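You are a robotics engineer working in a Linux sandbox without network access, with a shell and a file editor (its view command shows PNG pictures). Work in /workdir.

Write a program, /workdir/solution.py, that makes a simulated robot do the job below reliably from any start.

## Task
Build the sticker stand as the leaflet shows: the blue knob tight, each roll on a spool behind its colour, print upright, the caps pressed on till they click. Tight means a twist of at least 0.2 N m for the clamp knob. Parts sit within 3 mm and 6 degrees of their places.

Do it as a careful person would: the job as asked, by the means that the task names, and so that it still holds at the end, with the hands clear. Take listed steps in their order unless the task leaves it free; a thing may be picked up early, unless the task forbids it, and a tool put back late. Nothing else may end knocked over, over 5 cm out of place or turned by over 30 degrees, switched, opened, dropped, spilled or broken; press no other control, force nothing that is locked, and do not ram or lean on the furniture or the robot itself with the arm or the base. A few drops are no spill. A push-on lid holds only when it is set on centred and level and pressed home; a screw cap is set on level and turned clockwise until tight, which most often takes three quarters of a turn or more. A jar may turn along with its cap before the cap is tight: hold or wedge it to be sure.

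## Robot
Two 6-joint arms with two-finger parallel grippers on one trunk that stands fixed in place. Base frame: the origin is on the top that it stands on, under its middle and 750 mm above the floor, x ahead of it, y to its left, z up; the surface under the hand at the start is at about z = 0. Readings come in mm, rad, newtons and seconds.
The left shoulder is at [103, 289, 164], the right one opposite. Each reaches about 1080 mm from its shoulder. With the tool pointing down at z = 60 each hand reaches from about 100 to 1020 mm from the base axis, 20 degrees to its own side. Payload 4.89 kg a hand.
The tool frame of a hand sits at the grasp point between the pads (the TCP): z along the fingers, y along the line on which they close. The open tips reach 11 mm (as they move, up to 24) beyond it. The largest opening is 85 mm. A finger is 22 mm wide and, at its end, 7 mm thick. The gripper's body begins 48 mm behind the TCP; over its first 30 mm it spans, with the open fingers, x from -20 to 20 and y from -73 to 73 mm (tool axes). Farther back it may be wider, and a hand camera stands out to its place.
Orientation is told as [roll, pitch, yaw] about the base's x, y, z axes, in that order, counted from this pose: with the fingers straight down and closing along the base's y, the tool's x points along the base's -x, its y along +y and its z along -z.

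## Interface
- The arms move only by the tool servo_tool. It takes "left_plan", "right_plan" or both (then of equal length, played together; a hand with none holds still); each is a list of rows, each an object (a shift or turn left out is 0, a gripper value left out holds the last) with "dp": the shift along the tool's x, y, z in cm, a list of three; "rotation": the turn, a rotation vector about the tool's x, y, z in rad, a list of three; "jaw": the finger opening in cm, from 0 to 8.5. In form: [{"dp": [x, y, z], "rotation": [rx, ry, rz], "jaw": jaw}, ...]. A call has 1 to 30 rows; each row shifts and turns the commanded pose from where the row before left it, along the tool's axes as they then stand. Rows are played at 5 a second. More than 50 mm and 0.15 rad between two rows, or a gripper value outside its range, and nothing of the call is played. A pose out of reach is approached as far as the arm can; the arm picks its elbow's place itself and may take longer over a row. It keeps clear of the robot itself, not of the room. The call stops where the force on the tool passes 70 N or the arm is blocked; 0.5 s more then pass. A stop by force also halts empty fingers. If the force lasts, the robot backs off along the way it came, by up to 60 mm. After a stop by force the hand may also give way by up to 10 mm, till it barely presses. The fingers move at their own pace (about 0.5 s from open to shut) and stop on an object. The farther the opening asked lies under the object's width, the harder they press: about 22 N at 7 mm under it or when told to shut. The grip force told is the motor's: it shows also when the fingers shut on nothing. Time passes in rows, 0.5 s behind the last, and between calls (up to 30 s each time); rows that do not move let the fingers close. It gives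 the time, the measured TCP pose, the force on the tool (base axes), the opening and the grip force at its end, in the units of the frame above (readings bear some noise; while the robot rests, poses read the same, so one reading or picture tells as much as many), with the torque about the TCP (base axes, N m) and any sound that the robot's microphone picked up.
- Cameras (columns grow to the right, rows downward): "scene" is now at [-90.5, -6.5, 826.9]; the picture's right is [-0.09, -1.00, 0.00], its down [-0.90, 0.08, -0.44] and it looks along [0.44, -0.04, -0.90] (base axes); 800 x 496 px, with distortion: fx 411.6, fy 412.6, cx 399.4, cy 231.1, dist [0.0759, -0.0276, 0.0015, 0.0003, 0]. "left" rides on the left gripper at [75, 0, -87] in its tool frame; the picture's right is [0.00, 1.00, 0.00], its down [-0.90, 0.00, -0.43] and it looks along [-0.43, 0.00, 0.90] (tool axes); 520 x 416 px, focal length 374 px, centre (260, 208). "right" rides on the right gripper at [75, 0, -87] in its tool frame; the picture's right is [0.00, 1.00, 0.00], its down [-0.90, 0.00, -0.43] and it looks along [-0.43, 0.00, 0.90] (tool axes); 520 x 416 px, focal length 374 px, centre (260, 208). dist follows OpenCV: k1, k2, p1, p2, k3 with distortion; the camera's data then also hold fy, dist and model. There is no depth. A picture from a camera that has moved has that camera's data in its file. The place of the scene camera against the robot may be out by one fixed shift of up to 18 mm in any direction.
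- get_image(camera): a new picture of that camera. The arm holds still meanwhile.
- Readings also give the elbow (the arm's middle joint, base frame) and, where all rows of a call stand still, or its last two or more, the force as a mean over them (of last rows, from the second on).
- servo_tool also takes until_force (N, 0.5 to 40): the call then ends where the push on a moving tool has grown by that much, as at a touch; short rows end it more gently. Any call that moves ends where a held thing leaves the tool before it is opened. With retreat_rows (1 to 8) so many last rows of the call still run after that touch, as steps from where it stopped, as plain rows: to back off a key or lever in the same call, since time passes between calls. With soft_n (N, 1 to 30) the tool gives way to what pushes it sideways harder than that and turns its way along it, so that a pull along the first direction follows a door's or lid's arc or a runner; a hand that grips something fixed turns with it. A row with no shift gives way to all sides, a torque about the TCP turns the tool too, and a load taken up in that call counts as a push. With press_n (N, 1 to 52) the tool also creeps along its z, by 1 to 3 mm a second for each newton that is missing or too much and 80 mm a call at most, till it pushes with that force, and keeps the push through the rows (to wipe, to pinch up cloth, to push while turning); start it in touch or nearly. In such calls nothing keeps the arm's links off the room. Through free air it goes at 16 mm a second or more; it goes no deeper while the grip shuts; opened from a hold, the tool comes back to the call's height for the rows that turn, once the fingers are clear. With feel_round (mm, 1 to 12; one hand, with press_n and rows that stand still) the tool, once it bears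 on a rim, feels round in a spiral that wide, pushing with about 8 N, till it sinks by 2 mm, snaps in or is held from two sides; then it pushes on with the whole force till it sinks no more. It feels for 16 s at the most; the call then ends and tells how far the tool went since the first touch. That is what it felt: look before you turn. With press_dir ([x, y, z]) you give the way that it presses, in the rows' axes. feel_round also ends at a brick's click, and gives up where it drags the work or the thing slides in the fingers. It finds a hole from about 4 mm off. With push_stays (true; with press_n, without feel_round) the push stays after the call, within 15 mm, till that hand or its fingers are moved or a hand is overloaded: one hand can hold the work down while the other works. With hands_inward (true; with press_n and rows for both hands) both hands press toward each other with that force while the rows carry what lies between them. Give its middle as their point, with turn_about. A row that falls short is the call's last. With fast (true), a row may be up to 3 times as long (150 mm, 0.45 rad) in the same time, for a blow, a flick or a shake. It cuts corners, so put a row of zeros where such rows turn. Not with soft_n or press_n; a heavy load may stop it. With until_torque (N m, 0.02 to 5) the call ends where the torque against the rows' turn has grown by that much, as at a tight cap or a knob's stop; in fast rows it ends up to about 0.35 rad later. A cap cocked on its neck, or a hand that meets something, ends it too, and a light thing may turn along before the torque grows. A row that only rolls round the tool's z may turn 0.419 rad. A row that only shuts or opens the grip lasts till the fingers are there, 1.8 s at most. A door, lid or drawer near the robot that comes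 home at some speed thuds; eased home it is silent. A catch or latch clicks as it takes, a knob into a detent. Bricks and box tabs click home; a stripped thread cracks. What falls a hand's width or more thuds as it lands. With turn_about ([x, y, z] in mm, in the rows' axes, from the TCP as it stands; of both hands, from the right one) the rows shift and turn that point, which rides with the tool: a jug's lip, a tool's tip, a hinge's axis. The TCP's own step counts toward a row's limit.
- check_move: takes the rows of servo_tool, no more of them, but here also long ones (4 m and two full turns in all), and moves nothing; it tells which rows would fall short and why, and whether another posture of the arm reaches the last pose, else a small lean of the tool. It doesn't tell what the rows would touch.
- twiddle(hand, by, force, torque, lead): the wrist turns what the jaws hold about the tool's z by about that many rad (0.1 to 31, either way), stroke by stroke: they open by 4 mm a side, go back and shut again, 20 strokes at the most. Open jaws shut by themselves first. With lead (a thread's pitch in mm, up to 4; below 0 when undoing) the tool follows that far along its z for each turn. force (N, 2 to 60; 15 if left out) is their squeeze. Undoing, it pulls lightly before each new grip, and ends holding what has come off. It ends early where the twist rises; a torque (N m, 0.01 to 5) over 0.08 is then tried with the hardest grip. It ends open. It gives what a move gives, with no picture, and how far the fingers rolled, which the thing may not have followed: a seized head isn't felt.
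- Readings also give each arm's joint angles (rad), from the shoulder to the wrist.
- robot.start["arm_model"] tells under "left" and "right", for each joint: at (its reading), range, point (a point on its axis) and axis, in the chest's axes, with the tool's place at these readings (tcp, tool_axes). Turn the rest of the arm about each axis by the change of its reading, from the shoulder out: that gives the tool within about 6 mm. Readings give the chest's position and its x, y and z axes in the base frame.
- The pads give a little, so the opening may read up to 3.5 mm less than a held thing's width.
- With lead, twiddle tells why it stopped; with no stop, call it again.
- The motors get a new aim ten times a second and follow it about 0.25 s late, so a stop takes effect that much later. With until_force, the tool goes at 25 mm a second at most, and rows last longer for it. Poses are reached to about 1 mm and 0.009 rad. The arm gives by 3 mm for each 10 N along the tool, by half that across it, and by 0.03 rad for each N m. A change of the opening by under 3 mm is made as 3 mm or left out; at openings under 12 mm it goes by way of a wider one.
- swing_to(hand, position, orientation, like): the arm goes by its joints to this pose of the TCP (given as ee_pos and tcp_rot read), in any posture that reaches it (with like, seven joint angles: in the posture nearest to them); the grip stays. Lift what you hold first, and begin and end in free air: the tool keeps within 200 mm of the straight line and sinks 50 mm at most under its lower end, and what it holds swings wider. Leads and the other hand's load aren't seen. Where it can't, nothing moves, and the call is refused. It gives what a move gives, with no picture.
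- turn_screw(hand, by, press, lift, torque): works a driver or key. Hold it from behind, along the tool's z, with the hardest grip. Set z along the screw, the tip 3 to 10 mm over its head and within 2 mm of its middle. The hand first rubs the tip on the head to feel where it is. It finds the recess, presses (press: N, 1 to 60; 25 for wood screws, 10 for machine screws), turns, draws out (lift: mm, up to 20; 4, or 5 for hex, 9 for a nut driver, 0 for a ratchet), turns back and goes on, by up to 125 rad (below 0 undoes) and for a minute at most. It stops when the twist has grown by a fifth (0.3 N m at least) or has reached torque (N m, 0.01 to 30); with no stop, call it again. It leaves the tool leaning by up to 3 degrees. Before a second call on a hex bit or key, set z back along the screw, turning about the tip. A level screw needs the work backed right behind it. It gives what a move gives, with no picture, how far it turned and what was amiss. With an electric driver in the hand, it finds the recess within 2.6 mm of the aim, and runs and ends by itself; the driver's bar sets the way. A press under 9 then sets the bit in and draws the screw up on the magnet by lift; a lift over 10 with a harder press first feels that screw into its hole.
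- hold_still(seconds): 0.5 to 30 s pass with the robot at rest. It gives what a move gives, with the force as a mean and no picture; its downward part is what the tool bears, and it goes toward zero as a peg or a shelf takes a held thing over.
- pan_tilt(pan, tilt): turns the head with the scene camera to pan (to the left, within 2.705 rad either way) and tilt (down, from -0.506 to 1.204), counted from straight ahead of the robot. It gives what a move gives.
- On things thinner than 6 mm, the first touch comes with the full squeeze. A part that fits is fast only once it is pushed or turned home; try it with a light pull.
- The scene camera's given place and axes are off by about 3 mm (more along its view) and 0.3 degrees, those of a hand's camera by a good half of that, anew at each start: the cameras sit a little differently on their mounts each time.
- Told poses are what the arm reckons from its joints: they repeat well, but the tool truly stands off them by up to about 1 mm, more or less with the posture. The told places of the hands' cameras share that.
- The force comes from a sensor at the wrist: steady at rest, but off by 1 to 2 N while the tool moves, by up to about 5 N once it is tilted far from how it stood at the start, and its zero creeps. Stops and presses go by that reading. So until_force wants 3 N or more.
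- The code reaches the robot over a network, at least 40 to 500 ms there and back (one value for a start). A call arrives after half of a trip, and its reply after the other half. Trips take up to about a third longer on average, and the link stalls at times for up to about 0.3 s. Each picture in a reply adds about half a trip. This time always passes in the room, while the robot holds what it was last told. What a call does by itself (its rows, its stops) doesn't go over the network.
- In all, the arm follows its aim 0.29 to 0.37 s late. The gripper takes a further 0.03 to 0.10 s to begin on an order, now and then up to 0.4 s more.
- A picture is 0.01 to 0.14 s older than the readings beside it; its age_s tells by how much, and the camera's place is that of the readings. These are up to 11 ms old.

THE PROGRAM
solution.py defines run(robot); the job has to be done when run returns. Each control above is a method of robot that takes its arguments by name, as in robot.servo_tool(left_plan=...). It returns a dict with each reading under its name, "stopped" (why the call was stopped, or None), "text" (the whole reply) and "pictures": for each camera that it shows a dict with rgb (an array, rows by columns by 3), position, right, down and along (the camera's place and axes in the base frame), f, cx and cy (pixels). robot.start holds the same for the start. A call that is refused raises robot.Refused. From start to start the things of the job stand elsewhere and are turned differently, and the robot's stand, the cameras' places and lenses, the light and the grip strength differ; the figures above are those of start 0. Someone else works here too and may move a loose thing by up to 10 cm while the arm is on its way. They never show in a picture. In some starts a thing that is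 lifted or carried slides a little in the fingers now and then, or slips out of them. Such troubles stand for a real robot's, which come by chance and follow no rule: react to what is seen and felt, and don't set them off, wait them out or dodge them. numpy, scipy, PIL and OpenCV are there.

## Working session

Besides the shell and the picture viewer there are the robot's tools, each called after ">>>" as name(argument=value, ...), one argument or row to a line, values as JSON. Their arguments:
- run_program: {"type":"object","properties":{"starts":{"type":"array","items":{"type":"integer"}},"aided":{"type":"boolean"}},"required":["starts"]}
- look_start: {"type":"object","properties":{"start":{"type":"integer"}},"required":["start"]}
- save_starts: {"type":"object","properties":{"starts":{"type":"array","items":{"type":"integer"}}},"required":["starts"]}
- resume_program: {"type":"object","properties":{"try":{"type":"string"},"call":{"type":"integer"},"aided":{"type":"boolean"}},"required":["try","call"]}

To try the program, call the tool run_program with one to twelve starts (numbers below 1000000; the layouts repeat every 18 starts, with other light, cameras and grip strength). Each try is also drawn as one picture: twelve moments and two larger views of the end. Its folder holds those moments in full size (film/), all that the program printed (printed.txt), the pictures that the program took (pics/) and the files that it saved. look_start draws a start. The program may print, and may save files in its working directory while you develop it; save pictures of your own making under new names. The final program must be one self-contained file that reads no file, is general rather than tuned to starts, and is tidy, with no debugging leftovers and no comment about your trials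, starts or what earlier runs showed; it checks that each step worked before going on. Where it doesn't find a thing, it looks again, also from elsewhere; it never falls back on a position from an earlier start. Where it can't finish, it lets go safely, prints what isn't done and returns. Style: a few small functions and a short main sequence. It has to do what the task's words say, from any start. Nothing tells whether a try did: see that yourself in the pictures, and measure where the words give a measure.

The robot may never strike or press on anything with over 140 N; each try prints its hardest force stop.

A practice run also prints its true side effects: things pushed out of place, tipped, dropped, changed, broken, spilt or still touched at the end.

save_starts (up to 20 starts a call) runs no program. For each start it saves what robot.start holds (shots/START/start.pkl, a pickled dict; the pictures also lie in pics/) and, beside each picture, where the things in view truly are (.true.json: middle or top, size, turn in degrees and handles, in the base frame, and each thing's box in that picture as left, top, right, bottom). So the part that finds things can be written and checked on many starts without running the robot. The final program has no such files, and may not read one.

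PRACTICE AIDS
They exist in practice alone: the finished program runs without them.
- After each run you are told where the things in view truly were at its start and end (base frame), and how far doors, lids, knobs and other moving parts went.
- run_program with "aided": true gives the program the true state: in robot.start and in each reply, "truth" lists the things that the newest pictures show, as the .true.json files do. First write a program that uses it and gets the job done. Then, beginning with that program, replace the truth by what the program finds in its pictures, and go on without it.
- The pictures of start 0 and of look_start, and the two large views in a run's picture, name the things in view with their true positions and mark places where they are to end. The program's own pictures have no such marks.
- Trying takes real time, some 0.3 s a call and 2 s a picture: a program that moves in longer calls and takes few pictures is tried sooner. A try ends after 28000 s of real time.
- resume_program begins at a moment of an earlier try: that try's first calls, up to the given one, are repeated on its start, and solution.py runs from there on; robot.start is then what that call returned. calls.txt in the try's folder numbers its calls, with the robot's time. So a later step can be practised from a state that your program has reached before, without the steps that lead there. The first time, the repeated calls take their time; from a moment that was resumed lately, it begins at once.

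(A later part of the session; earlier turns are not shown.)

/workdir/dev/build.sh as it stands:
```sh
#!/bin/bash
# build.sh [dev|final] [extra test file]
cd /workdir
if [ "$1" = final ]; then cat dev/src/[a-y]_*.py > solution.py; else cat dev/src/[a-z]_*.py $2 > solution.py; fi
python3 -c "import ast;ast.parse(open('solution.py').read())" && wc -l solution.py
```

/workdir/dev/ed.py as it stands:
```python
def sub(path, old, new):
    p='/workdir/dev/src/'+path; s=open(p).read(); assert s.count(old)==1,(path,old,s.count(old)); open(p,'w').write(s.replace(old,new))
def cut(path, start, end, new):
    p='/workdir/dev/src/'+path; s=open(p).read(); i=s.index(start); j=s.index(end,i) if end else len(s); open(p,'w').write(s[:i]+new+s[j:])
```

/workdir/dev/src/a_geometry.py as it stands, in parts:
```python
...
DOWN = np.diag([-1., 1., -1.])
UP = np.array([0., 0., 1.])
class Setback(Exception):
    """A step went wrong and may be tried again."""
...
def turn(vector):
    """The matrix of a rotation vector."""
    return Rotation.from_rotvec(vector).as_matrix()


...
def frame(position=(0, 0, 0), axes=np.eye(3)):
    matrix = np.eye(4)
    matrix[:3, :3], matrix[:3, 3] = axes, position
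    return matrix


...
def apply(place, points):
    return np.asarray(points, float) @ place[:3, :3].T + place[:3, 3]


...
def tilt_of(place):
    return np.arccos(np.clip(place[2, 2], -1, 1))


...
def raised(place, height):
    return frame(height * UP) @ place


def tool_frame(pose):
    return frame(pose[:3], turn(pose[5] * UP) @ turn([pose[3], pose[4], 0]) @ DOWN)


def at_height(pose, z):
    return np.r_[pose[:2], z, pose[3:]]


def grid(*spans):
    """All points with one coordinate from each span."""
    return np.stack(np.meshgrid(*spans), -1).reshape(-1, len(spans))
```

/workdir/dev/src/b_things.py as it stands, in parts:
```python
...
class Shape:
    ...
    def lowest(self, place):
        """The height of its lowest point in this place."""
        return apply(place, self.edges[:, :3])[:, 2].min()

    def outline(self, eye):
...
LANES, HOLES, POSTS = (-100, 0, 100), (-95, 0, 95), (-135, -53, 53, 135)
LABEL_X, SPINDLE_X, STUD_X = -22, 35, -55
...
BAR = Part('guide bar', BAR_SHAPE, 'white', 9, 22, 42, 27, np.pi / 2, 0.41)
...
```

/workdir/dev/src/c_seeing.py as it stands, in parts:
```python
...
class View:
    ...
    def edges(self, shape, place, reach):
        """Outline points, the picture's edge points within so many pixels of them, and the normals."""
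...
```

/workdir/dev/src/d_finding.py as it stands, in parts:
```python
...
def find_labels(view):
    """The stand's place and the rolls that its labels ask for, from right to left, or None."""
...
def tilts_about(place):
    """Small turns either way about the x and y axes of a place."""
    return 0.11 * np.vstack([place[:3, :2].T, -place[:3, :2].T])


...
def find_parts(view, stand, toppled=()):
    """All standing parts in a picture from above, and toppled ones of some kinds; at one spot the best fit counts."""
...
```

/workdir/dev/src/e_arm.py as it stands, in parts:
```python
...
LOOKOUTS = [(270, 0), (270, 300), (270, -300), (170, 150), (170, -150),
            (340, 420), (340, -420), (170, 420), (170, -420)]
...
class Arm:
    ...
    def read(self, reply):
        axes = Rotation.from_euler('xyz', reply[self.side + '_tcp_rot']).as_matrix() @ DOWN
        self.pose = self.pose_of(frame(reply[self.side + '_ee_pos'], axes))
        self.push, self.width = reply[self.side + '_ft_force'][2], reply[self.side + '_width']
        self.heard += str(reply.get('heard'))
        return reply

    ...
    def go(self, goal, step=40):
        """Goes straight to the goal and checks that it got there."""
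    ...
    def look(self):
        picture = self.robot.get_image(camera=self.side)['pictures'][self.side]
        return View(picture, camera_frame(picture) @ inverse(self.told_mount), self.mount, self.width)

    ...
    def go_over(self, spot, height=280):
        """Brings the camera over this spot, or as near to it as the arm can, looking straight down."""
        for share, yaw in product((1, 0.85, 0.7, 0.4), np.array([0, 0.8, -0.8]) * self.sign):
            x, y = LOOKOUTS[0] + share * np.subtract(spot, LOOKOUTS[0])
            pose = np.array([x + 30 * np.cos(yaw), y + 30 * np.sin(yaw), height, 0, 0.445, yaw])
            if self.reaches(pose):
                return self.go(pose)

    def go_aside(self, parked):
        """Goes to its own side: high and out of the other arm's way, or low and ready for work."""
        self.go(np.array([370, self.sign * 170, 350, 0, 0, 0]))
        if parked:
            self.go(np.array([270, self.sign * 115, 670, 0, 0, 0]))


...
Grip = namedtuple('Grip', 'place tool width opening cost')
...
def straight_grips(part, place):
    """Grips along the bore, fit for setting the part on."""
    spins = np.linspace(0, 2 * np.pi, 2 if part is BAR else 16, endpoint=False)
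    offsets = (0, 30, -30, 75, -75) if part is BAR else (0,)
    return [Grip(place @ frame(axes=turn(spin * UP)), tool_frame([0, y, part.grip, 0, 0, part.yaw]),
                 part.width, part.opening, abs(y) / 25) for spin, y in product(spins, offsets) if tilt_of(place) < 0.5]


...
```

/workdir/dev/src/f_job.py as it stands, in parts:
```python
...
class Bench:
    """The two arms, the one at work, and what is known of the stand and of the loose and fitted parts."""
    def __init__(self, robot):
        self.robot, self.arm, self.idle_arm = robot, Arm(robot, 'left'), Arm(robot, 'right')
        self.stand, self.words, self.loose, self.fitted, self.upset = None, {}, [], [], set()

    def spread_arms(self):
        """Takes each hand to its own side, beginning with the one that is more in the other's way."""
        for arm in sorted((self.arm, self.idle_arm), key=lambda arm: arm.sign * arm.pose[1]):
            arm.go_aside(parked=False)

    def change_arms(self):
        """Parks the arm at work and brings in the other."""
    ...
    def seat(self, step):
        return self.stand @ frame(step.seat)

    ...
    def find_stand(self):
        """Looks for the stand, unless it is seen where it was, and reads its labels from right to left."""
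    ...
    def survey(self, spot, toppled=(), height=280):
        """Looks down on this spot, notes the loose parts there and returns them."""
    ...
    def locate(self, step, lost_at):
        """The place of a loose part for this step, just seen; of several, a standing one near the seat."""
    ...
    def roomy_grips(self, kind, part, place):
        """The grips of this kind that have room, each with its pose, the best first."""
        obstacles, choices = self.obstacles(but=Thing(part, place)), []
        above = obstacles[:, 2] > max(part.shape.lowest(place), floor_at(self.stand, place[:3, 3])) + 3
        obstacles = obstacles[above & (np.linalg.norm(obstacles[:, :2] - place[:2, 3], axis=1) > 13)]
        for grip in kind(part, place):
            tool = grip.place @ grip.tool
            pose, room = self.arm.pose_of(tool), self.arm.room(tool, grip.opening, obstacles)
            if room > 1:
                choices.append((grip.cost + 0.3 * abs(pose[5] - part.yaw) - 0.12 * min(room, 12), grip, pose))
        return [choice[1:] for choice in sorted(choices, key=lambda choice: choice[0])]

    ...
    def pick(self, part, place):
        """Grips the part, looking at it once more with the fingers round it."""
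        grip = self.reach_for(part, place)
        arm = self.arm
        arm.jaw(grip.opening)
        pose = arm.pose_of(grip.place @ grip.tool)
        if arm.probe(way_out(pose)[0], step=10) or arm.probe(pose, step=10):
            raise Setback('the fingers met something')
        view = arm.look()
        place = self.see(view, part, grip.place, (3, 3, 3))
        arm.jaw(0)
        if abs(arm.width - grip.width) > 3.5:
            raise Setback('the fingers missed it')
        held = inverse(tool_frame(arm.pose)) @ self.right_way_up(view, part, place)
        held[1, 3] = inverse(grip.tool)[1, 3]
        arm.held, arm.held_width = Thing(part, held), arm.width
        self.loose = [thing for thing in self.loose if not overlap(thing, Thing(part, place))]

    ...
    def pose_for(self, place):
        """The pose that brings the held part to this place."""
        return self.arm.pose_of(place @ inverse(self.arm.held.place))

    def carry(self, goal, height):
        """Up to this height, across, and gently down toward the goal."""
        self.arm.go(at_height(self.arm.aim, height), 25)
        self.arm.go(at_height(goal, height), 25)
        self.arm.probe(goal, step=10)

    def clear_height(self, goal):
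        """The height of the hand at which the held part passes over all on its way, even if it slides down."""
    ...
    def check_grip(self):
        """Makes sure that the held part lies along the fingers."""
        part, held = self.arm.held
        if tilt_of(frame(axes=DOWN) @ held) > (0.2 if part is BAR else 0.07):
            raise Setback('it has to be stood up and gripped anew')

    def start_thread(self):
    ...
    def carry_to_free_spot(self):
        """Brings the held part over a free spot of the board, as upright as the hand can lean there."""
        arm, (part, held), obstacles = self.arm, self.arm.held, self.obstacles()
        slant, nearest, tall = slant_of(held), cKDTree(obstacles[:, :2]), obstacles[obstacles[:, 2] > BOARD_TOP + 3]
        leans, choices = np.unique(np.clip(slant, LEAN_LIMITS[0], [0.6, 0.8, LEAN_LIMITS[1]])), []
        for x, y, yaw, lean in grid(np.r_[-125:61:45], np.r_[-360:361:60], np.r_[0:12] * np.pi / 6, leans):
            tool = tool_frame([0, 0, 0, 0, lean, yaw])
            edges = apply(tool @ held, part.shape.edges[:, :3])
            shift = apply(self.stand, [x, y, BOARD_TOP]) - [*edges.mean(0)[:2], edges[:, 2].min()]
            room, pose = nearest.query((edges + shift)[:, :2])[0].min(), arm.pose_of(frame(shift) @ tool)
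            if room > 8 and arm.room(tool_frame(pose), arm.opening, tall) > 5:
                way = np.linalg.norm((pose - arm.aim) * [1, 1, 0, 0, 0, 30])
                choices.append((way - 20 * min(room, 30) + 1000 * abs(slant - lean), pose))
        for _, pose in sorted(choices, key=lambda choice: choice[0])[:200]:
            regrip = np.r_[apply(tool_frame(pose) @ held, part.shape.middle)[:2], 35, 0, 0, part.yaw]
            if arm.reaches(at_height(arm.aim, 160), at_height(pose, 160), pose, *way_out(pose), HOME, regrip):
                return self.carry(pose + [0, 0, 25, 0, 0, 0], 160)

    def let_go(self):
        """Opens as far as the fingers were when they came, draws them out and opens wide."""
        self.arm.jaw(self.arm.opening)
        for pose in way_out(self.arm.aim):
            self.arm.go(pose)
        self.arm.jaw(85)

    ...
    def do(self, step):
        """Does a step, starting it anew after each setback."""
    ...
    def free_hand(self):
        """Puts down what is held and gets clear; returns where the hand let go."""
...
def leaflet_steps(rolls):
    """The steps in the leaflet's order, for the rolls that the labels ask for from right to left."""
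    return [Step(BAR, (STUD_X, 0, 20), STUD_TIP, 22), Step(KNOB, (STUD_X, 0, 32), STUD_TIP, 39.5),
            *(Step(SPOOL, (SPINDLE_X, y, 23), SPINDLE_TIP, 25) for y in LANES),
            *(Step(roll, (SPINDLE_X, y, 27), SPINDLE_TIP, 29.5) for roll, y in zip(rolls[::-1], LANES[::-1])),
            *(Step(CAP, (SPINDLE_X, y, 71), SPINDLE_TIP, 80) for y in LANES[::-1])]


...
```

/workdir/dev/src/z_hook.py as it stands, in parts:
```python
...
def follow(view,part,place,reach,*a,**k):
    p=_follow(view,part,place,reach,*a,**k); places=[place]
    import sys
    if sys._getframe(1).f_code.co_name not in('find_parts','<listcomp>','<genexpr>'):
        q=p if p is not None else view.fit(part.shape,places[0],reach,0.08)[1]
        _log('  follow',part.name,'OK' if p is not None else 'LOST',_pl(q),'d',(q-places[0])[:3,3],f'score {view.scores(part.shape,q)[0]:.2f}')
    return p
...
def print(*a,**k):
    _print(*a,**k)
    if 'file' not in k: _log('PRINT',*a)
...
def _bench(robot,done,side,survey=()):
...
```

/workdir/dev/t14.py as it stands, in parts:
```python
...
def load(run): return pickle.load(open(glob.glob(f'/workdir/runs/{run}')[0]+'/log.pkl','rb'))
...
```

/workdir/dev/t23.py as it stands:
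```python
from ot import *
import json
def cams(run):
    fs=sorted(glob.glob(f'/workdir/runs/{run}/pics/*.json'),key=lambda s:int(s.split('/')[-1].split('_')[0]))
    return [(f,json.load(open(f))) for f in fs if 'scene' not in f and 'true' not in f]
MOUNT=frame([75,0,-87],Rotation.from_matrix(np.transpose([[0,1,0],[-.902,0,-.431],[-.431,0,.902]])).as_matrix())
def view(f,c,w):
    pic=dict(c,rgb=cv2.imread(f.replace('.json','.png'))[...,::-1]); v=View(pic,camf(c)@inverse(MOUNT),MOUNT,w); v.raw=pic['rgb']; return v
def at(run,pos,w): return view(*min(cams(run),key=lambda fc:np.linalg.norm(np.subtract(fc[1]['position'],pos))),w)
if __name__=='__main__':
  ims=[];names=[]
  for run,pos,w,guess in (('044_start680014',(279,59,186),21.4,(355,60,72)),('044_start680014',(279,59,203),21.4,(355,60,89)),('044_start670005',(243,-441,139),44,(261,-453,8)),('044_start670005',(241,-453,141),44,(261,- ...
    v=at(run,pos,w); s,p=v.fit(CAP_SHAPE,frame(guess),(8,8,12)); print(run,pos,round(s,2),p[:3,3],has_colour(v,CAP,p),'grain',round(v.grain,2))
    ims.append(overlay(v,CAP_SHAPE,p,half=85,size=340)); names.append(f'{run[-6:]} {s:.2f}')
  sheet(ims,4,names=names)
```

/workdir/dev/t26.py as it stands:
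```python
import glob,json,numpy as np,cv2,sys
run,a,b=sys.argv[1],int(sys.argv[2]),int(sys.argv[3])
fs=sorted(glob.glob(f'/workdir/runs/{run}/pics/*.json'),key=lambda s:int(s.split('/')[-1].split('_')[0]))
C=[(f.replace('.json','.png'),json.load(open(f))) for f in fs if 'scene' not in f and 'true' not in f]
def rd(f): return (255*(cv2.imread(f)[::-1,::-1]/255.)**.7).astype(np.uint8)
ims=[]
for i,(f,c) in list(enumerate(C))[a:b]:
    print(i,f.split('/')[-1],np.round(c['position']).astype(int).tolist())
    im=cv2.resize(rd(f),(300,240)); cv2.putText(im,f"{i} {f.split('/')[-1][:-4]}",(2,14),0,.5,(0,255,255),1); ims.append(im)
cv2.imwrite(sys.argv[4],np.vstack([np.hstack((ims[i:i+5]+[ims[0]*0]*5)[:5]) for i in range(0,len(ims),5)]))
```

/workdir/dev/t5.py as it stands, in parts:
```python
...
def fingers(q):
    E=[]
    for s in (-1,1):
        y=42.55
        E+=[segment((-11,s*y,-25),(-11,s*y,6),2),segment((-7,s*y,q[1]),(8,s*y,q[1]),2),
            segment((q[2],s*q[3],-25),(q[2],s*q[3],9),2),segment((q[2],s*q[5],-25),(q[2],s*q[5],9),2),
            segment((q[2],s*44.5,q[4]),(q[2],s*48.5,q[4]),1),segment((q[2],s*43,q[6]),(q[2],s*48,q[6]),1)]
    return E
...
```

View /tmp/m.png

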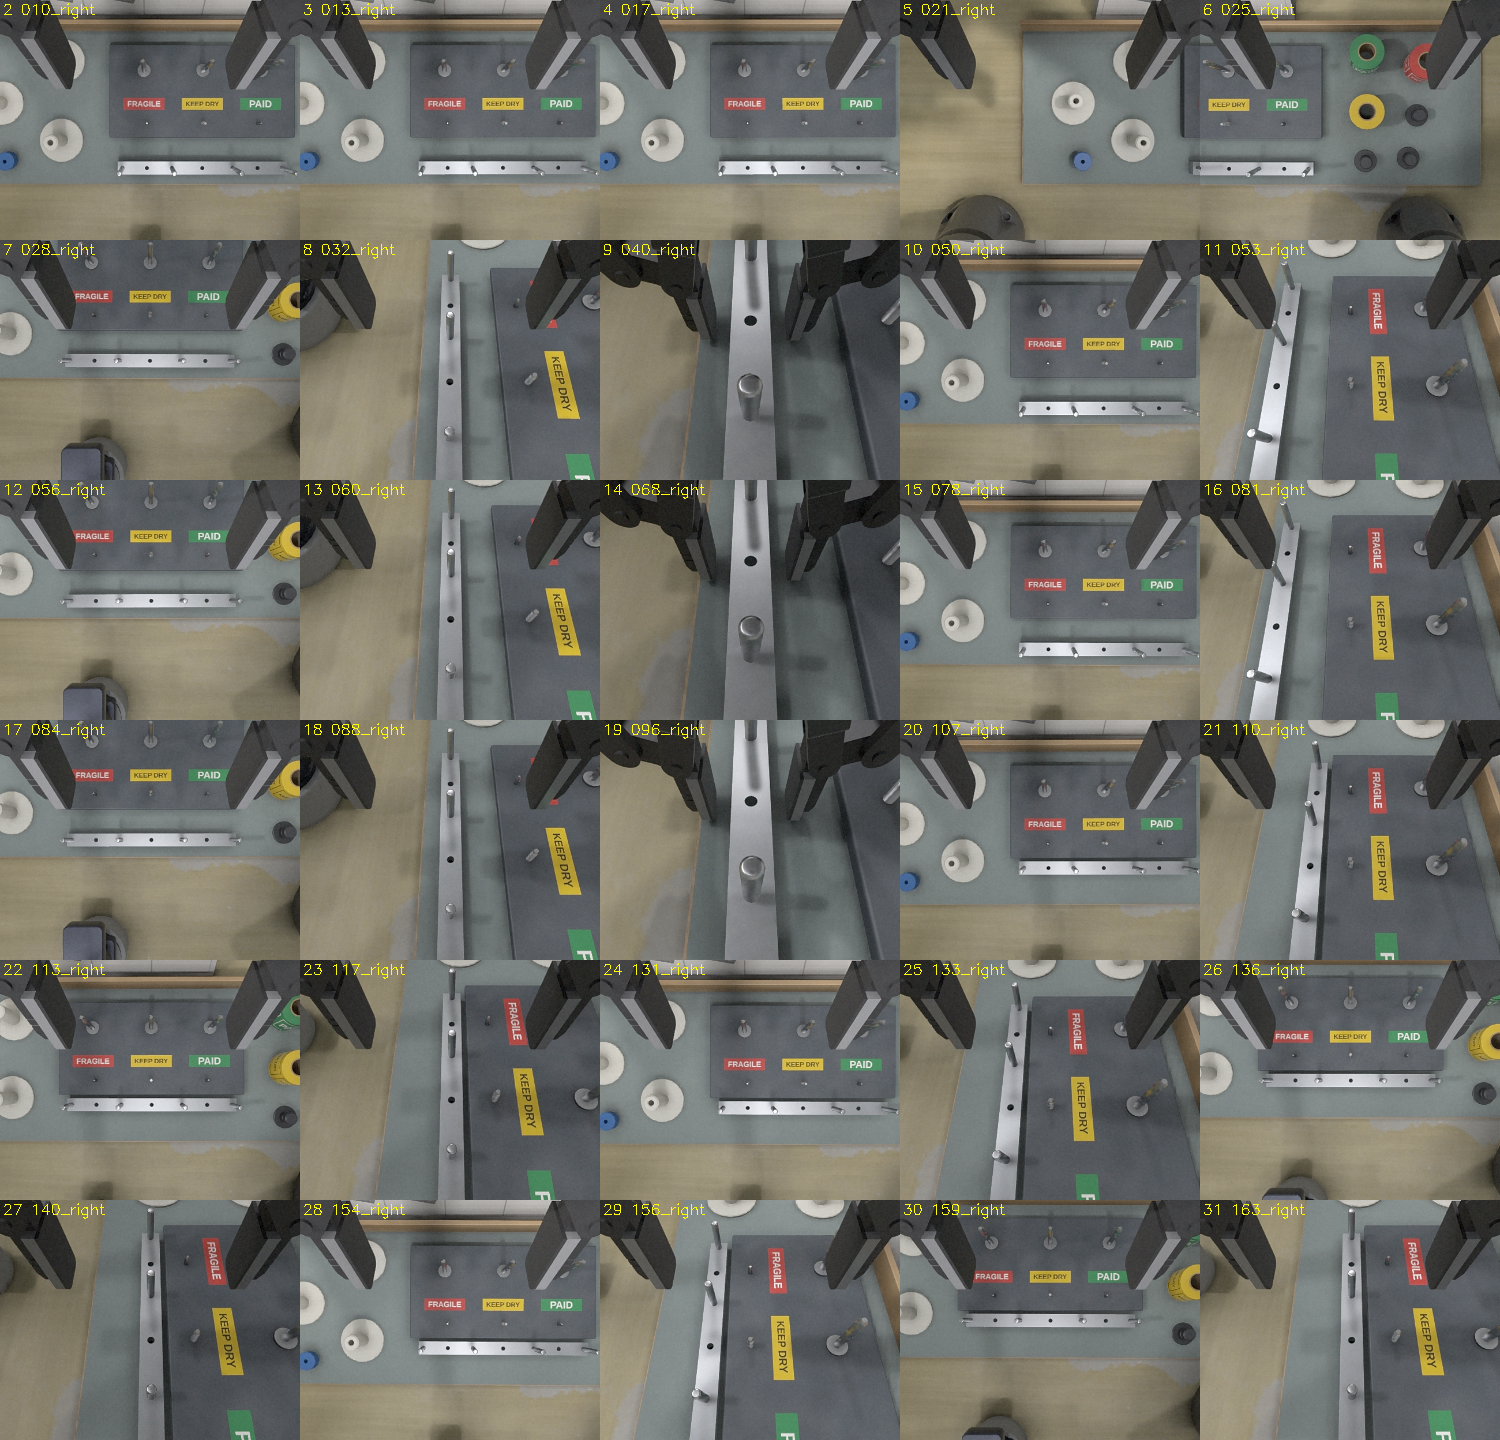

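View /tmp/m1.png

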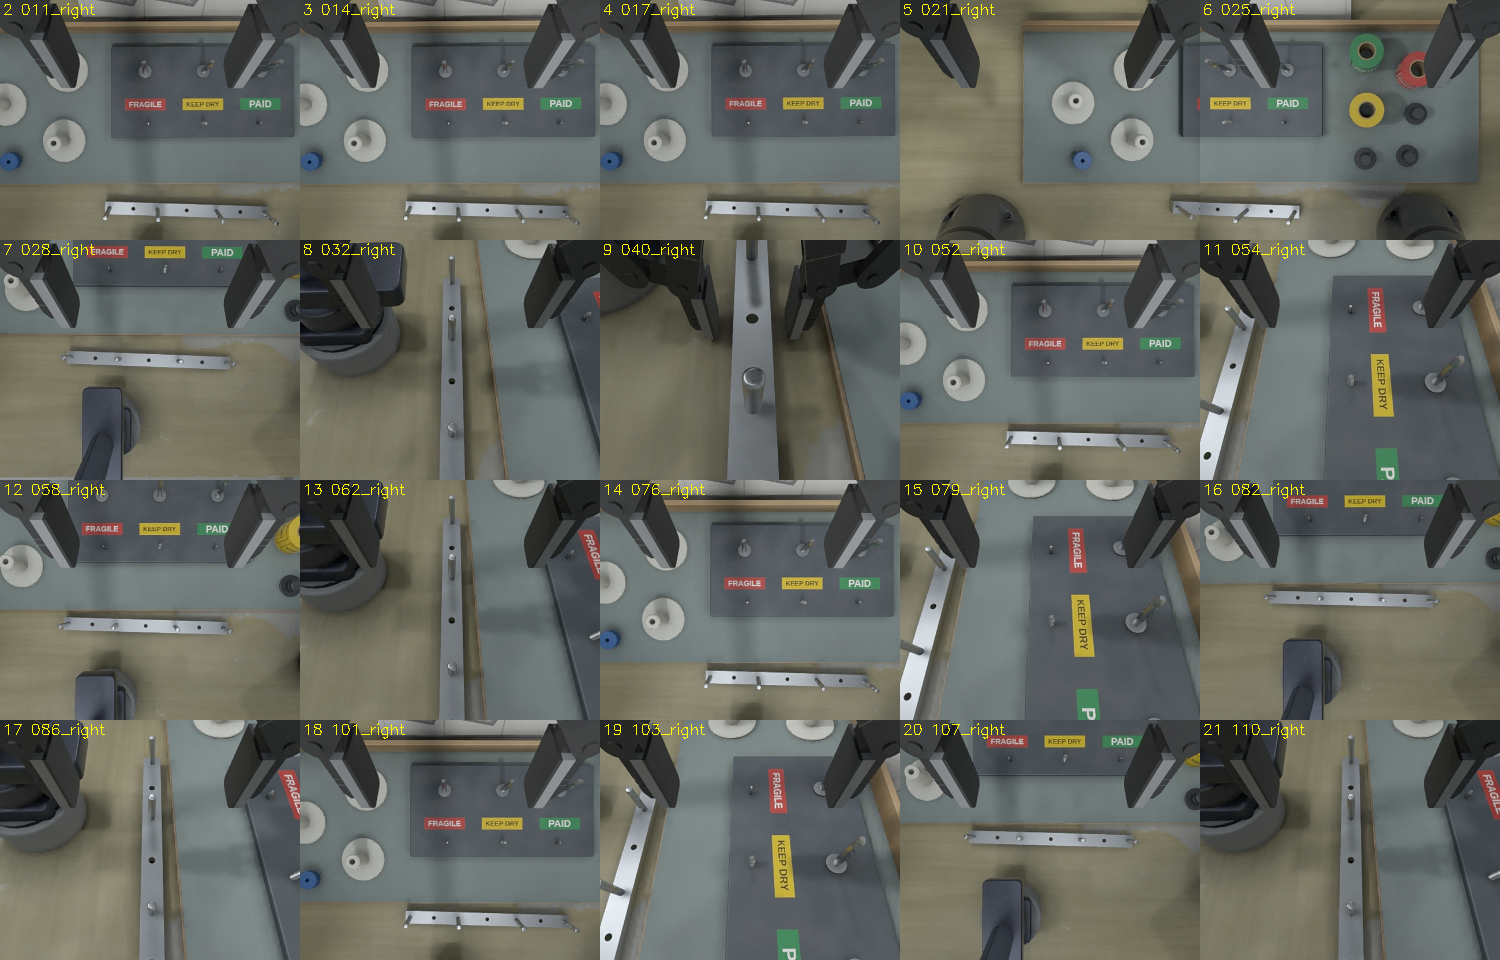

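```bash
cd /workdir/dev; cat ot.py | head -40; cat src/z_hook.py; cat > t27.py <<'E'
from t23 import *
import pickle
class R: start=pickle.load(open(sorted(glob.glob('/workdir/shots/*/start.pkl'))[0],'rb'))
for run,p0,p1,p2 in (('047_start920011',(270,1,392),(222,-90,392),(222,-166,223)),('047_start970006',(270,0,392),(128,-67,392),(126,-143,224))):
    b=Bench(R); b.arm,b.idle_arm=b.idle_arm,b.arm
    v=at(run,p0,85); b.stand=find_labels(v)[0]; print('stand',b.stand[:3,3].round(1))
    v=at(run,p1,85); things=find_parts(v,b.stand); b.loose=things
    place=[t.place for t in things if t.part is BAR][0]; print('bar',place[:3,3].round(1),tilt_of(place))
    for k in (straight_grips,slanted_grips):
        g=b.roomy_grips(k,BAR,place); print(k.__name__,len(k(BAR,place)),len(g),[(p.round(1).tolist(),round(x.cost,1)) for x,p in g[:4]])
    v=at(run,p2,85); pl=follow(v,BAR,place,(8,8,12),tilts_about(place),least=.41); print('2nd',pl[:3,3].round(1),tilt_of(pl))
    for k in (straight_grips,slanted_grips):
        g=b.roomy_grips(k,BAR,pl); print(k.__name__,len(g),[(p.round(1).tolist(),round(x.cost,1)) for x,p in g[:4]])
E
python3 t27.py
```

```text
"""offline test helpers for the src/ pieces"""
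import glob,pickle,time,collections,sys
import numpy as np, cv2
_src=''.join(open(f).read() for f in sorted(glob.glob('/workdir/dev/src/[a-y]_*.py')))
exec(compile(_src,'solution','exec'))
sys.path.insert(0,'/workdir/dev')
from lg import sheet
np.set_printoptions(precision=2,suppress=True,linewidth=200)
def cached(): return pickle.load(open('/workdir/dev/cache.pkl','rb'))
def camf(p): return frame(p['position'],Rotation.from_matrix(np.transpose([p['right'],p['down'],p['along']])).as_matrix())
def V(l):
    pic=dict(l['pic'],rgb=cv2.imdecode(l['pic']['png'],1)); v=View(pic,camf(pic)@inverse(l['told']),l['mount'],l['w']); v.raw=pic['rgb']; return v
def part_of(name):
    for p,n in ((BAR,'guide bar'),(KNOB,'knob'),(SPOOL,'spool'),(ROLLS[0],'red'),(ROLLS[1],'yellow'),(ROLLS[2],'green'),(CAP,'cap')):
        if n in name: return p
def true_place(t):
    c=t['centre']; bar='guide bar' in t['name']
    if 'base' in t['name']: return frame([c[0],c[1],0],turn([0,0,np.radians(t['yaw']+90)]))
    return frame([c[0],c[1],c[2]-26 if bar else t['foot_top_z'][0]],turn([0,0,np.radians(t['yaw']+90) if bar else 0]))
def true_stand(l):
    b=[t for t in l['truth'] if 'base' in t['name']]
    return true_place(b[0]) if b else None
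def closest(l,k):
    c=[t for t in l['truth'] if part_of(t['name']) and k in part_of(t['name']).name]
    return min(c,key=lambda t:np.linalg.norm(np.array(t['centre'])-l['pose'][:3])) if c else None
def overlay(v,shape,place,half=None,gamma=0.6,size=400):
    P,_=v.outline(shape,place); uv=v.project(apply(place,P))
    if not len(uv): uv=v.project(place[None,:3,3]); half=half or 60
    c=(uv.max(0)+uv.min(0))/2; half=half or int((uv.max(0)-uv.min(0)).max()/2+8); sc=size/2/half
    x0,y0=c-half
    M=np.array([[sc,0,-x0*sc],[0,sc,-y0*sc]])
    im=cv2.warpAffine(v.raw,M,(size,size),flags=cv2.INTER_CUBIC); im=(255*(im/255.)**gamma).astype(np.uint8)
    for q in uv@M[:,:2].T+M[:,2]: cv2.circle(im,(int(round(q[0])),int(round(q[1]))),1,(255,0,255),-1)
    return im[::-1,::-1]


# ================= dev hook
import pickle as _pk, time as _time
np.set_printoptions(precision=2,suppress=True,linewidth=200)
_TXT=open('log.txt','w'); _LOG=[]
def _log(*a): print(*a,file=_TXT,flush=True)
def _pl(p): return None if p is None else f'{p[:3,3]} tilt {np.degrees(tilt_of(p)):.1f} yaw {np.degrees(np.arctan2(p[1,0],p[0,0])):.1f}'
_read=Arm.read
def _r(s,reply):
    _read(s,reply); s.reply=reply
    if 'fingers rolled' in reply.get('text',''): _show('twiddle')(None,s)
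    return reply
Arm.read=_r
def _wrap(cls,name,after):
    f=getattr(cls,name) if cls else globals()[name]
    def g(*a,**k):
        out='RAISED'
        try: out=f(*a,**k); return out
        finally: after(out,*a,**k)
    setattr(cls,name,g) if cls else globals().__setitem__(name,g)
def _show(what):
    def after(out,s,*a,**k):
        r=s.reply
        extra=' | '.join(l for l in r['text'].split('\n') if not l.startswith(('clock','left_','right_','chest','head pan','right joints','left joints','hardest press')))[:230]
        _log(f"[{r['clock']}]",s.side[0],what,*a,*k.items(),'=',out,'->',s.pose,'f',r[s.side+'_ft_force'],'w',s.width,extra)
    return after
for _n in ('go','probe','press','jaw'): _wrap(Arm,_n,_show(_n))
_wrap(Arm,'reaches',lambda out,s,*g,**k: out is True or _log('  unreachable',g[min(2,len(g)-1)]))
_wrap(Arm,'calibrate',lambda out,s: _log('  mount',(inverse(s.told_mount)@s.mount)[:3,3]))
_look=Arm.look
def _lk(s):
    get=s.robot.get_image; keep={}
    class R:
        def get_image(self,**k): keep['r']=get(**k); return keep['r']
    rob=s.robot; s.robot=R()
    try: v=_look(s)
    finally: s.robot=rob
    pic=dict(keep['r']['pictures'][s.side]); pic['png']=cv2.imencode('.png',pic.pop('rgb'))[1]
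    import sys; tag=' '.join(sys._getframe(i).f_code.co_name for i in (1,2))
    _LOG.append(dict(tag=tag,side=s.side,pic=pic,truth=keep['r'].get('truth'),pose=s.pose.copy(),w=s.width,told=s.told_mount,mount=s.mount,i=len(_LOG)))
    _log('look',len(_LOG)-1,tag); return v
Arm.look=_lk
_follow=follow
def follow(view,part,place,reach,*a,**k):
    p=_follow(view,part,place,reach,*a,**k); places=[place]
    import sys
    if sys._getframe(1).f_code.co_name not in('find_parts','<listcomp>','<genexpr>'):
        q=p if p is not None else view.fit(part.shape,places[0],reach,0.08)[1]
        _log('  follow',part.name,'OK' if p is not None else 'LOST',_pl(q),'d',(q-places[0])[:3,3],f'score {view.scores(part.shape,q)[0]:.2f}')
    return p
_wrap(Bench,'survey',lambda out,s,*a,**k: _log('  survey',np.array(a[0]).round(),k,' '.join(f'{t.part.name[:5]}{t.place[:3,3].round().astype(int)}'+(f't{np.degrees(tilt_of(t.place)):.0f}h{np.degrees(np.arctan2(t.place[1,2],t.place[0,2])):.0f}' if tilt_of(t.place)>.01 else '') for t in (out if isinstance(out,list) else []))))
_wrap(Bench,'look_at_stand',lambda out,s: _log('  stand',_pl(s.stand),'RAISED' if isinstance(out,str) else f'score {out.scores(LABELS,s.stand)[0]:.2f}'))
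_wrap(Bench,'attempt',lambda out,s,step,*a: _log('== FIT',step.part.name,step.seat,out))
_print=print
def print(*a,**k):
    _print(*a,**k)
    if 'file' not in k: _log('PRINT',*a)
_run=run
def run(robot):
    if 'right' not in robot.start.get('pictures',{}) or 'left' not in robot.start.get('pictures',{}):
        robot.start['pictures']={s:robot.get_image(camera=s)['pictures'][s] for s in ('left','right')}
    try: (globals().get('_test') or _run)(robot)
    finally: _pk.dump(_LOG,open('log.pkl','wb'))
def _bench(robot,done,side,survey=()):
    b=Bench(robot)
    if b.arm.side!=side: b.arm,b.idle_arm=b.idle_arm,b.arm
    b.let_go()
    if b.idle_arm.pose[2]<600: b.idle_arm.go_aside(True)
    b.arm.go_over((270,0)); b.arm.calibrate(); b.find_stand()
    steps=leaflet_steps(list(b.words)); b.fitted=steps[:done]
    for spot in LOOKOUTS[:3]: b.survey(spot,survey)
    return b,steps
def _topple(b,step):
    """turns a part toward upside down"""
    g=globals(); keep=slant_of,straight_grips
    g['slant_of']=lambda held: np.arctan2(-held[0,2],held[2,2]); g['straight_grips']=lambda *a: iter(())
    try:
        b.pick(step.part,b.locate(step,[])); return b.free_hand()
    except Setback as e: print('topple',step.part.name,e); return b.free_hand()
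    finally: g['slant_of'],g['straight_grips']=keep
stand [318.3 -91.1   2.7]
bar [220.7 -91.6  10.3] 0.0
straight_grips 10 10 [([220.7, -91.6, 37.3, 0.0, 0.0, 1.6], 0.0), ([220.9, -61.6, 37.3, 0.0, 0.0, 1.6], 1.2), ([220.6, -121.6, 37.3, 0.0, 0.0, 1.6], 1.2), ([220.7, -91.6, 37.3, -0.0, -0.0, -1.6], 0.0)]
slanted_grips 160 124 [([220.2, -226.6, 56.3, 0.0, -0.0, 1.6], np.float64(0.0)), ([220.2, -226.6, 66.3, 0.0, -0.0, 1.6], np.float64(0.0)), ([220.2, -226.6, 56.3, -0.0, 0.0, 1.2], np.float64(0.0)), ([220.2, -226.6, 66.3, -0.0, 0.0, 1.2], np.float64(0.0))]
2nd [223.2 -92.3   9.6] 2.1073424255447017e-08
straight_grips 10 [([223.2, -92.3, 36.6, -0.0, 0.0, 1.6], 0.0), ([223.4, -62.3, 36.6, -0.0, 0.0, 1.6], 1.2), ([223.0, -122.3, 36.6, -0.0, 0.0, 1.6], 1.2), ([223.2, -92.3, 36.6, 0.0, -0.0, -1.6], 0.0)]
slanted_grips 129 [([222.4, -227.3, 55.6, -0.0, 0.0, 1.6], np.float64(0.0)), ([222.4, -227.3, 65.6, -0.0, 0.0, 1.6], np.float64(0.0)), ([222.4, -227.3, 55.6, 0.0, -0.0, 1.2], np.float64(0.0)), ([222.4, -227.3, 65.6, 0.0, -0.0, 1.2], np.float64(0.0))]
stand [319.7 -91.2  -2.2]
bar [128.2 -67.7  -2. ] 0.0
straight_grips 10 8 [([128.2, -67.7, 25.0, 0.0, -0.0, 1.5], 0.0), ([128.2, -67.7, 25.0, -0.0, 0.0, -1.6], 0.0), ([129.0, -37.7, 25.0, 0.0, -0.0, 1.5], 1.2), ([127.4, -97.7, 25.0, 0.0, -0.0, 1.5], 1.2)]
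slanted_grips 160 74 [([124.8, -206.1, 43.6, 0.0, -0.2, 1.6], np.float64(0.2)), ([124.8, -206.1, 53.6, 0.0, -0.2, 1.6], np.float64(0.2)), ([126.1, -205.7, 43.6, -0.0, -0.3, 2.0], np.float64(0.2)), ([126.1, -205.7, 53.6, -0.0, -0.3, 2.0], np.float64(0.2))]
2nd [129.1 -64.1  -2.5] 1.4901161193847656e-08
straight_grips 10 [([129.1, -64.1, 24.5, 0.0, 0.0, 1.5], 0.0), ([129.1, -64.1, 24.5, -0.0, -0.0, -1.6], 0.0), ([129.9, -34.2, 24.5, 0.0, 0.0, 1.5], 1.2), ([128.4, -94.1, 24.5, 0.0, 0.0, 1.5], 1.2)]
slanted_grips 70 [([125.8, -202.5, 43.0, 0.0, -0.2, 1.6], np.float64(0.3)), ([125.8, -202.5, 53.0, 0.0, -0.2, 1.6], np.float64(0.3)), ([127.1, -202.2, 43.0, -0.0, -0.2, 2.0], np.float64(0.3)), ([127.1, -202.2, 53.0, -0.0, -0.2, 2.0], np.float64(0.3))]
```

```bash
cd /workdir/dev; cat > /tmp/fix.py <<'E'
from ed import sub
import glob
def where(s): return [f.split('/')[-1] for f in glob.glob('/workdir/dev/src/[a-y]*.py') if s in open(f).read()][0]
def S(a,b): sub(where(a),a,b)
S('''        return apply(place, self.edges[:, :3])[:, 2].min()
''','''        foot = grid([-1, 1], [-1, 1], [0]) * self.block
        return apply(place, np.vstack([self.edges[:, :3], foot]))[:, 2].min()
''')
S('''    """Grips along the bore, fit for setting the part on."""
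    spins = np.linspace(0, 2 * np.pi, 2 if part is BAR else 16, endpoint=False)
    offsets = (0, 30, -30, 75, -75) if part is BAR else (0,)
    return [Grip(place @ frame(axes=turn(spin * UP)), tool_frame([0, y, part.grip, 0, 0, part.yaw]),
                 part.width, part.opening, abs(y) / 25) for spin, y in product(spins, offsets) if tilt_of(place) < 0.5]
''','''    """Grips along the bore, fit for setting the part on; the bar may also be lifted out of a corner by a post."""
    spins = np.linspace(0, 2 * np.pi, 2 if part is BAR else 16, endpoint=False)
    grips = [(tool_frame([0, y, part.grip, 0, 0, part.yaw]), part.width, part.opening, abs(y) / 25)
             for y in ((0, 30, -30, 75, -75) if part is BAR else (0,))]
    if part is BAR:
        grips += [(tool_frame([0, y, 40, 0, 0, 0]), 8, 30, 4) for y in POSTS[1:3]]
    return [Grip(place @ frame(axes=turn(spin * UP)), *grip)
            for spin, grip in product(spins, grips) if tilt_of(place) < 0.5]
''')
S('''        self.stand, self.words, self.loose, self.fitted, self.upset = None, {}, [], [], set()
''','''        self.stand, self.words, self.loose, self.fitted = None, {}, [], []
        self.upset, self.bumps = set(), []
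''')
S('''        """The grips of this kind that have room, each with its pose, the best first."""
''','''        """The grips of this kind that have room, each with its pose; the best first, ways that bumped last."""
''')
S('''                choices.append((grip.cost + 0.3 * abs(pose[5] - part.yaw) - 0.12 * min(room, 12), grip, pose))
''','''                cost = grip.cost + 6 * sum(abs(tool[:3, 1] @ line) > 0.95 for line in self.bumps)
                choices.append((cost + 0.3 * abs(pose[5] - part.yaw) - 0.12 * min(room, 12), grip, pose))
''')
S('''            raise Setback('the fingers met something')
''','''            self.bumps.append(tool_frame(pose)[:3, 1])
            raise Setback('the fingers met something')
        self.bumps = []
''')
S('''        """Makes sure that the held part lies along the fingers."""
        part, held = self.arm.held
        if tilt_of(frame(axes=DOWN) @ held) > (0.2 if part is BAR else 0.07):
            raise Setback('it has to be stood up and gripped anew')
''','''        """Makes sure that the held part lies along the fingers and is held by its body."""
        part, held = self.arm.held
        if tilt_of(frame(axes=DOWN) @ held) > (0.2 if part is BAR else 0.07) or self.arm.held_width < part.width / 2:
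            raise Setback('it has to be set down and gripped anew')
''')
S('''edges[:, 2].min()]''','''part.shape.lowest(tool @ held)]''')
S('''                return self.carry(pose + [0, 0, 25, 0, 0, 0], 160)
''','''                return self.carry(pose + [0, 0, 25, 0, 0, 0], self.clear_height(pose) if part is BAR else 160)
''')
E
PYTHONPATH=. python3 /tmp/fix.py; python3 t27.py | grep -v slanted
cat > /tmp/t.py <<'E'


def _test(robot):
    """lets the bar fall at some points of its way and fits it from there"""
    import zlib
    b=Bench(robot); b.spread_arms(); b.change_arms(); b.find_stand()
    for spot in LOOKOUTS[:3]: b.survey(spot)
    step=leaflet_steps(list(b.words))[0]
    rng=np.random.default_rng(zlib.crc32(robot.start['pictures']['left']['rgb'].tobytes()))
    x=_XS[rng.integers(len(_XS))]+rng.uniform(-2,2)
    for _ in range(4):
        try:
            b.pick(BAR,b.locate(step,[])); goal=b.pose_for(raised(b.seat(step),28)); h=b.clear_height(goal)
            goal[0]+=x-STUD_X; b.arm.go(at_height(b.arm.aim,h),25); b.arm.go(at_height(goal,h),25); break
        except Setback as e: print('pre',e); b.free_hand()
    print('DROP at',round(x,1)); b.let_go(); b.arm.go_over(b.seat(step)[:2,3]); b.arm.look()
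    try: b.do(step); print('BAR ON')
    except Setback as e: print('FAILED',e)
    b.arm.go_aside(False)
_XS=[-104,-98,-92,-86,-80,-74,-68,-62,-56]
E
./build.sh dev /tmp/t.py; awk 'length>120' src/[a-y]*.py
```

```text
stand [318.3 -91.1   2.7]
bar [220.7 -91.6  10.3] 0.0
straight_grips 14 4 [([220.5, -144.6, 50.3, 0.0, -0.0, 3.1], 4), ([220.5, -144.6, 50.3, -0.0, 0.0, -0.0], 4), ([221.0, -38.6, 50.3, 0.0, -0.0, 3.1], 4), ([221.0, -38.6, 50.3, -0.0, 0.0, -0.0], 4)]
2nd [223.2 -92.3   9.6] 2.1073424255447017e-08
straight_grips 4 [([222.9, -145.3, 49.6, 0.0, 0.0, 3.1], 4), ([222.9, -145.3, 49.6, -0.0, -0.0, -0.0], 4), ([223.5, -39.3, 49.6, 0.0, 0.0, 3.1], 4), ([223.5, -39.3, 49.6, -0.0, -0.0, -0.0], 4)]
stand [319.7 -91.2  -2.2]
bar [128.2 -67.7  -2. ] 0.0
straight_grips 14 4 [([129.6, -14.7, 38.0, -0.0, -0.0, 3.1], 4), ([129.6, -14.7, 38.0, 0.0, 0.0, -0.0], 4), ([126.8, -120.7, 38.0, -0.0, -0.0, 3.1], 4), ([126.8, -120.7, 38.0, 0.0, 0.0, -0.0], 4)]
2nd [129.1 -64.1  -2.5] 1.4901161193847656e-08
straight_grips 4 [([130.5, -11.2, 37.5, 0.0, -0.0, 3.1], 4), ([127.7, -117.1, 37.5, 0.0, -0.0, 3.1], 4), ([127.7, -117.1, 37.5, -0.0, 0.0, -0.0], 4), ([130.5, -11.2, 37.5, -0.0, 0.0, -0.0], 4)]
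1117 solution.py
```

```bash
cd /workdir/dev; cp /tmp/t.py /tmp/t_drop.py; cat > /tmp/t.py <<'E'


def _test(robot):
    b,steps=_bench(robot,0,'right')
    try: b.do(steps[0]); print('BAR ON')
    except Setback as e: print('FAILED',e)
    b.arm.go_aside(False)
E
./build.sh dev /tmp/t.py; tail -4 ../runs/047_start920011/calls.txt; grep -n get_image ../runs/047_start920011/calls.txt | sed -n 17,21p;  grep -n get_image ../runs/047_start970006/calls.txt | sed -n 8,11p
```

```text
1104 solution.py
223 311.5 s servo_tool
224 312.6 s servo_tool
225 313.6 s servo_tool
226 314.7 s servo_tool
73:73 96.8 s get_image
79:79 105.4 s get_image
89:89 116.9 s get_image
91:91 120.4 s get_image
94:94 124.0 s get_image
33:33 45.4 s get_image
43:43 57.5 s get_image
45:45 61.0 s get_image
48:48 64.7 s get_image
```

>>> resume_program(
  try="047_start920011",
  call=89,
)

```text
start 920011: the program ran to its end; ended at 218 s after 75 calls; force stops 0; side effects: none; picture: runs/048_start920011/film.png
truly, at the start (base frame, mm): roll spool middle [374.0, 152.0, 32.0], turned -99.0 degrees; red sticker roll middle [365.0, -420.0, 28.0], turned -90.0 degrees; roll spool middle [235.0, 155.0, 32.0], turned -90.0 degrees; yellow sticker roll middle [285.0, -325.0, 28.0], turned -90.0 degrees; roll spool middle [300.0, 260.0, 32.0], turned -90.0 degrees; green sticker roll middle [380.0, -325.0, 28.0], turned -90.0 degrees; guide bar middle [188.0, -90.0, 34.0], turned -90.0 degrees; spindle cap middle [200.0, -325.0, 19.0], turned -90.0 degrees; spindle cap middle [205.0, -400.0, 19.0], turned -90.0 degrees; spindle cap middle [280.0, -415.0, 19.0], turned -90.0 degrees; clamp knob middle [200.0, 245.0, 17.0], turned -90.0 degrees; leaflet middle [547.0, 10.0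, 133.0], turned -90.0 degrees; sticker stand base middle [320.0, -90.0, 45.0], turned -90.0 degrees; sticker kit board middle [295.0, -90.0, 19.0], turned -90.0 degrees
truly, at the end (base frame, mm): roll spool middle [374.0, 152.0, 32.0], turned -99.0 degrees; red sticker roll middle [365.0, -420.0, 28.0], turned -90.0 degrees; roll spool middle [235.0, 155.0, 32.0], turned -90.0 degrees; yellow sticker roll middle [285.0, -325.0, 28.0], turned -90.0 degrees; roll spool middle [300.0, 260.0, 32.0], turned -90.0 degrees; green sticker roll middle [380.0, -325.0, 28.0], turned -90.0 degrees; guide bar middle [264.0, -90.0, 46.0], turned -90.0 degrees; spindle cap middle [200.0, -325.0, 19.0], turned -90.0 degrees; spindle cap middle [205.0, -400.0, 19.0], turned -90.0 degrees; spindle cap middle [280.0, -415.0, 19.0], turned -90.0 degrees; clamp knob middle [200.0, 245.0, 17.0], turned -90.0 degrees; sticker stand base middle [320.0, -90.0, 45.0], turned -90.0 degrees; sticker kit board middle [295.0, -90.0, 19.0], turned -90.0 degrees; leaflet middle [547.0, 10.0, 133.0], turned -90.0 degrees
guide bar: it has to be set down and gripped anew
BAR ON
```

>>> resume_program(
  try="047_start970006",
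  call=43,
)

```text
start 970006: the program ran to its end; ended at 160 s after 75 calls; force stops 0; side effects: none; picture: runs/049_start970006/film.png
truly, at the start (base frame, mm): roll spool middle [360.0, 150.0, 32.0], turned -90.0 degrees; red sticker roll middle [351.0, -408.0, 28.0], turned 2.0 degrees; roll spool middle [235.0, 155.0, 32.0], turned -90.0 degrees; yellow sticker roll middle [285.0, -325.0, 28.0], turned -90.0 degrees; roll spool middle [300.0, 260.0, 32.0], turned -90.0 degrees; green sticker roll middle [380.0, -325.0, 28.0], turned -90.0 degrees; guide bar middle [110.0, -62.0, 26.0], turned -92.0 degrees; spindle cap middle [200.0, -325.0, 19.0], turned -90.0 degrees; spindle cap middle [280.0, -415.0, 19.0], turned -90.0 degrees; clamp knob middle [200.0, 245.0, 17.0], turned -90.0 degrees
truly, at the end (base frame, mm): roll spool middle [360.0, 150.0, 32.0], turned -90.0 degrees; red sticker roll middle [351.0, -408.0, 28.0], turned 2.0 degrees; roll spool middle [235.0, 155.0, 32.0], turned -90.0 degrees; yellow sticker roll middle [285.0, -325.0, 28.0], turned -90.0 degrees; roll spool middle [300.0, 260.0, 32.0], turned -90.0 degrees; green sticker roll middle [380.0, -325.0, 28.0], turned -90.0 degrees; guide bar middle [264.0, -90.0, 46.0], turned -90.0 degrees; spindle cap middle [200.0, -325.0, 19.0], turned -90.0 degrees; spindle cap middle [205.0, -400.0, 19.0], turned -90.0 degrees; spindle cap middle [280.0, -415.0, 19.0], turned -90.0 degrees; clamp knob middle [200.0, 245.0, 17.0], turned -90.0 degrees; leaflet middle [545.0, -90.0, 133.0], turned -90.0 degrees; sticker stand base middle [320.0, -90.0, 45.0], turned -90.0 degrees; sticker kit board middle [295.0, -90.0, 19.0], turned -90.0 degrees
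guide bar: it has to be set down and gripped anew
BAR ON
```

```bash
cd /workdir; for r in 048_start920011 049_start970006; do echo == $r; sed -n '/look 5 /,/== FIT/p' runs/$r/log.txt | cut -c1-175 | head -40; done; cd dev; python3 t26.py 048_start920011 4 19 /tmp/m.png >/dev/null
```

```text
== 048_start920011
look 5 _lk survey
  survey [223. -90.] {} yello[ 284 -324    8] spool[235 156   6] guide[223 -90   8] cap[ 199 -323   10]
[147.7] r go [ 222.55 -143.43  135.     -0.     -0.      3.14] = None -> [ 223.   -143.2   134.5    -0.      0.      3.14] f [-0.9, 0.2, 1.2] w 85.1 
look 6 _lk reach_for
  follow guide bar OK [221.47 -90.67   7.43] tilt 0.0 yaw 179.8 d [-1.29 -0.23 -0.31] score 0.74
[150.0] r go [ 221.29 -143.67  135.      0.     -0.      3.14] = None -> [ 221.1  -143.7   134.3    -0.      0.      3.14] f [-0.4, 0.1, 0.3] w 85.1 
[151.3] r jaw 30 = None -> [ 221.1  -143.7   134.3    -0.      0.      3.14] f [-0.4, 0.2, 0.4] w 30.4 
[153.7] r probe [ 221.29 -143.67   92.43    0.     -0.      3.14] ('step', 10) = False -> [ 221.   -143.9    91.9    -0.      0.      3.14] f [-0.6, 0.5, 1.3] w 30.4 
[156.2] r probe [ 221.29 -143.67   47.43    0.     -0.      3.14] ('step', 10) = False -> [ 221.1  -143.9    47.4    -0.      0.      3.14] f [-0.4, 0.1, 0.9] w 30.4 
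look 7 _lk pick
  follow guide bar OK [221.29 -89.86   7.01] tilt 0.0 yaw 179.8 d [-0.18  0.81 -0.42] score 0.77
[157.5] r jaw 0 = None -> [ 221.2  -143.7    47.4     0.      0.      3.13] f [-0.5, 0.1, 1.4] w 8.0 
== FIT guide bar (-55, 0, 20) RAISED
== 049_start970006
look 5 _lk survey
  survey [129. -66.] {} guide[128 -65   0]
[88.6] r go [128.98 -12.37 135.    -0.    -0.     3.11] = None -> [129.1  -12.8  134.4    0.    -0.     3.12] f [0.0, -0.1, 0.5] w 85.2 
look 6 _lk reach_for
  follow guide bar OK [127.62 -66.88   0.42] tilt 0.0 yaw 178.5 d [ 0.07 -1.52  0.57] score 0.77
[90.8] r go [129.   -13.9  135.    -0.    -0.     3.12] = None -> [129.1  -13.7  134.8    0.    -0.     3.12] f [-0.1, 0.0, 0.6] w 85.2 
[92.2] r jaw 30 = None -> [129.1  -13.7  134.8    0.    -0.     3.12] f [0.0, -0.1, 0.7] w 30.4 
[94.9] r probe [129.   -13.9   85.42  -0.    -0.     3.12] ('step', 10) = False -> [129.3  -13.7   85.5    0.    -0.     3.12] f [-0.3, -0.2, 0.5] w 30.4 
[97.5] r probe [129.   -13.9   40.42  -0.    -0.     3.12] ('step', 10) = False -> [129.4  -13.5   40.3    0.    -0.     3.12] f [-0.2, 0.1, 0.4] w 30.4 
look 7 _lk pick
  follow guide bar OK [126.54 -67.28  -0.84] tilt 1.5 yaw 178.1 d [-1.08 -0.4  -1.27] score 0.82
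[98.9] r jaw 0 = None -> [129.3  -13.7   40.1    0.    -0.     3.12] f [-0.4, 0.0, 0.2] w 8.1 
== FIT guide bar (-55, 0, 20) RAISED
```

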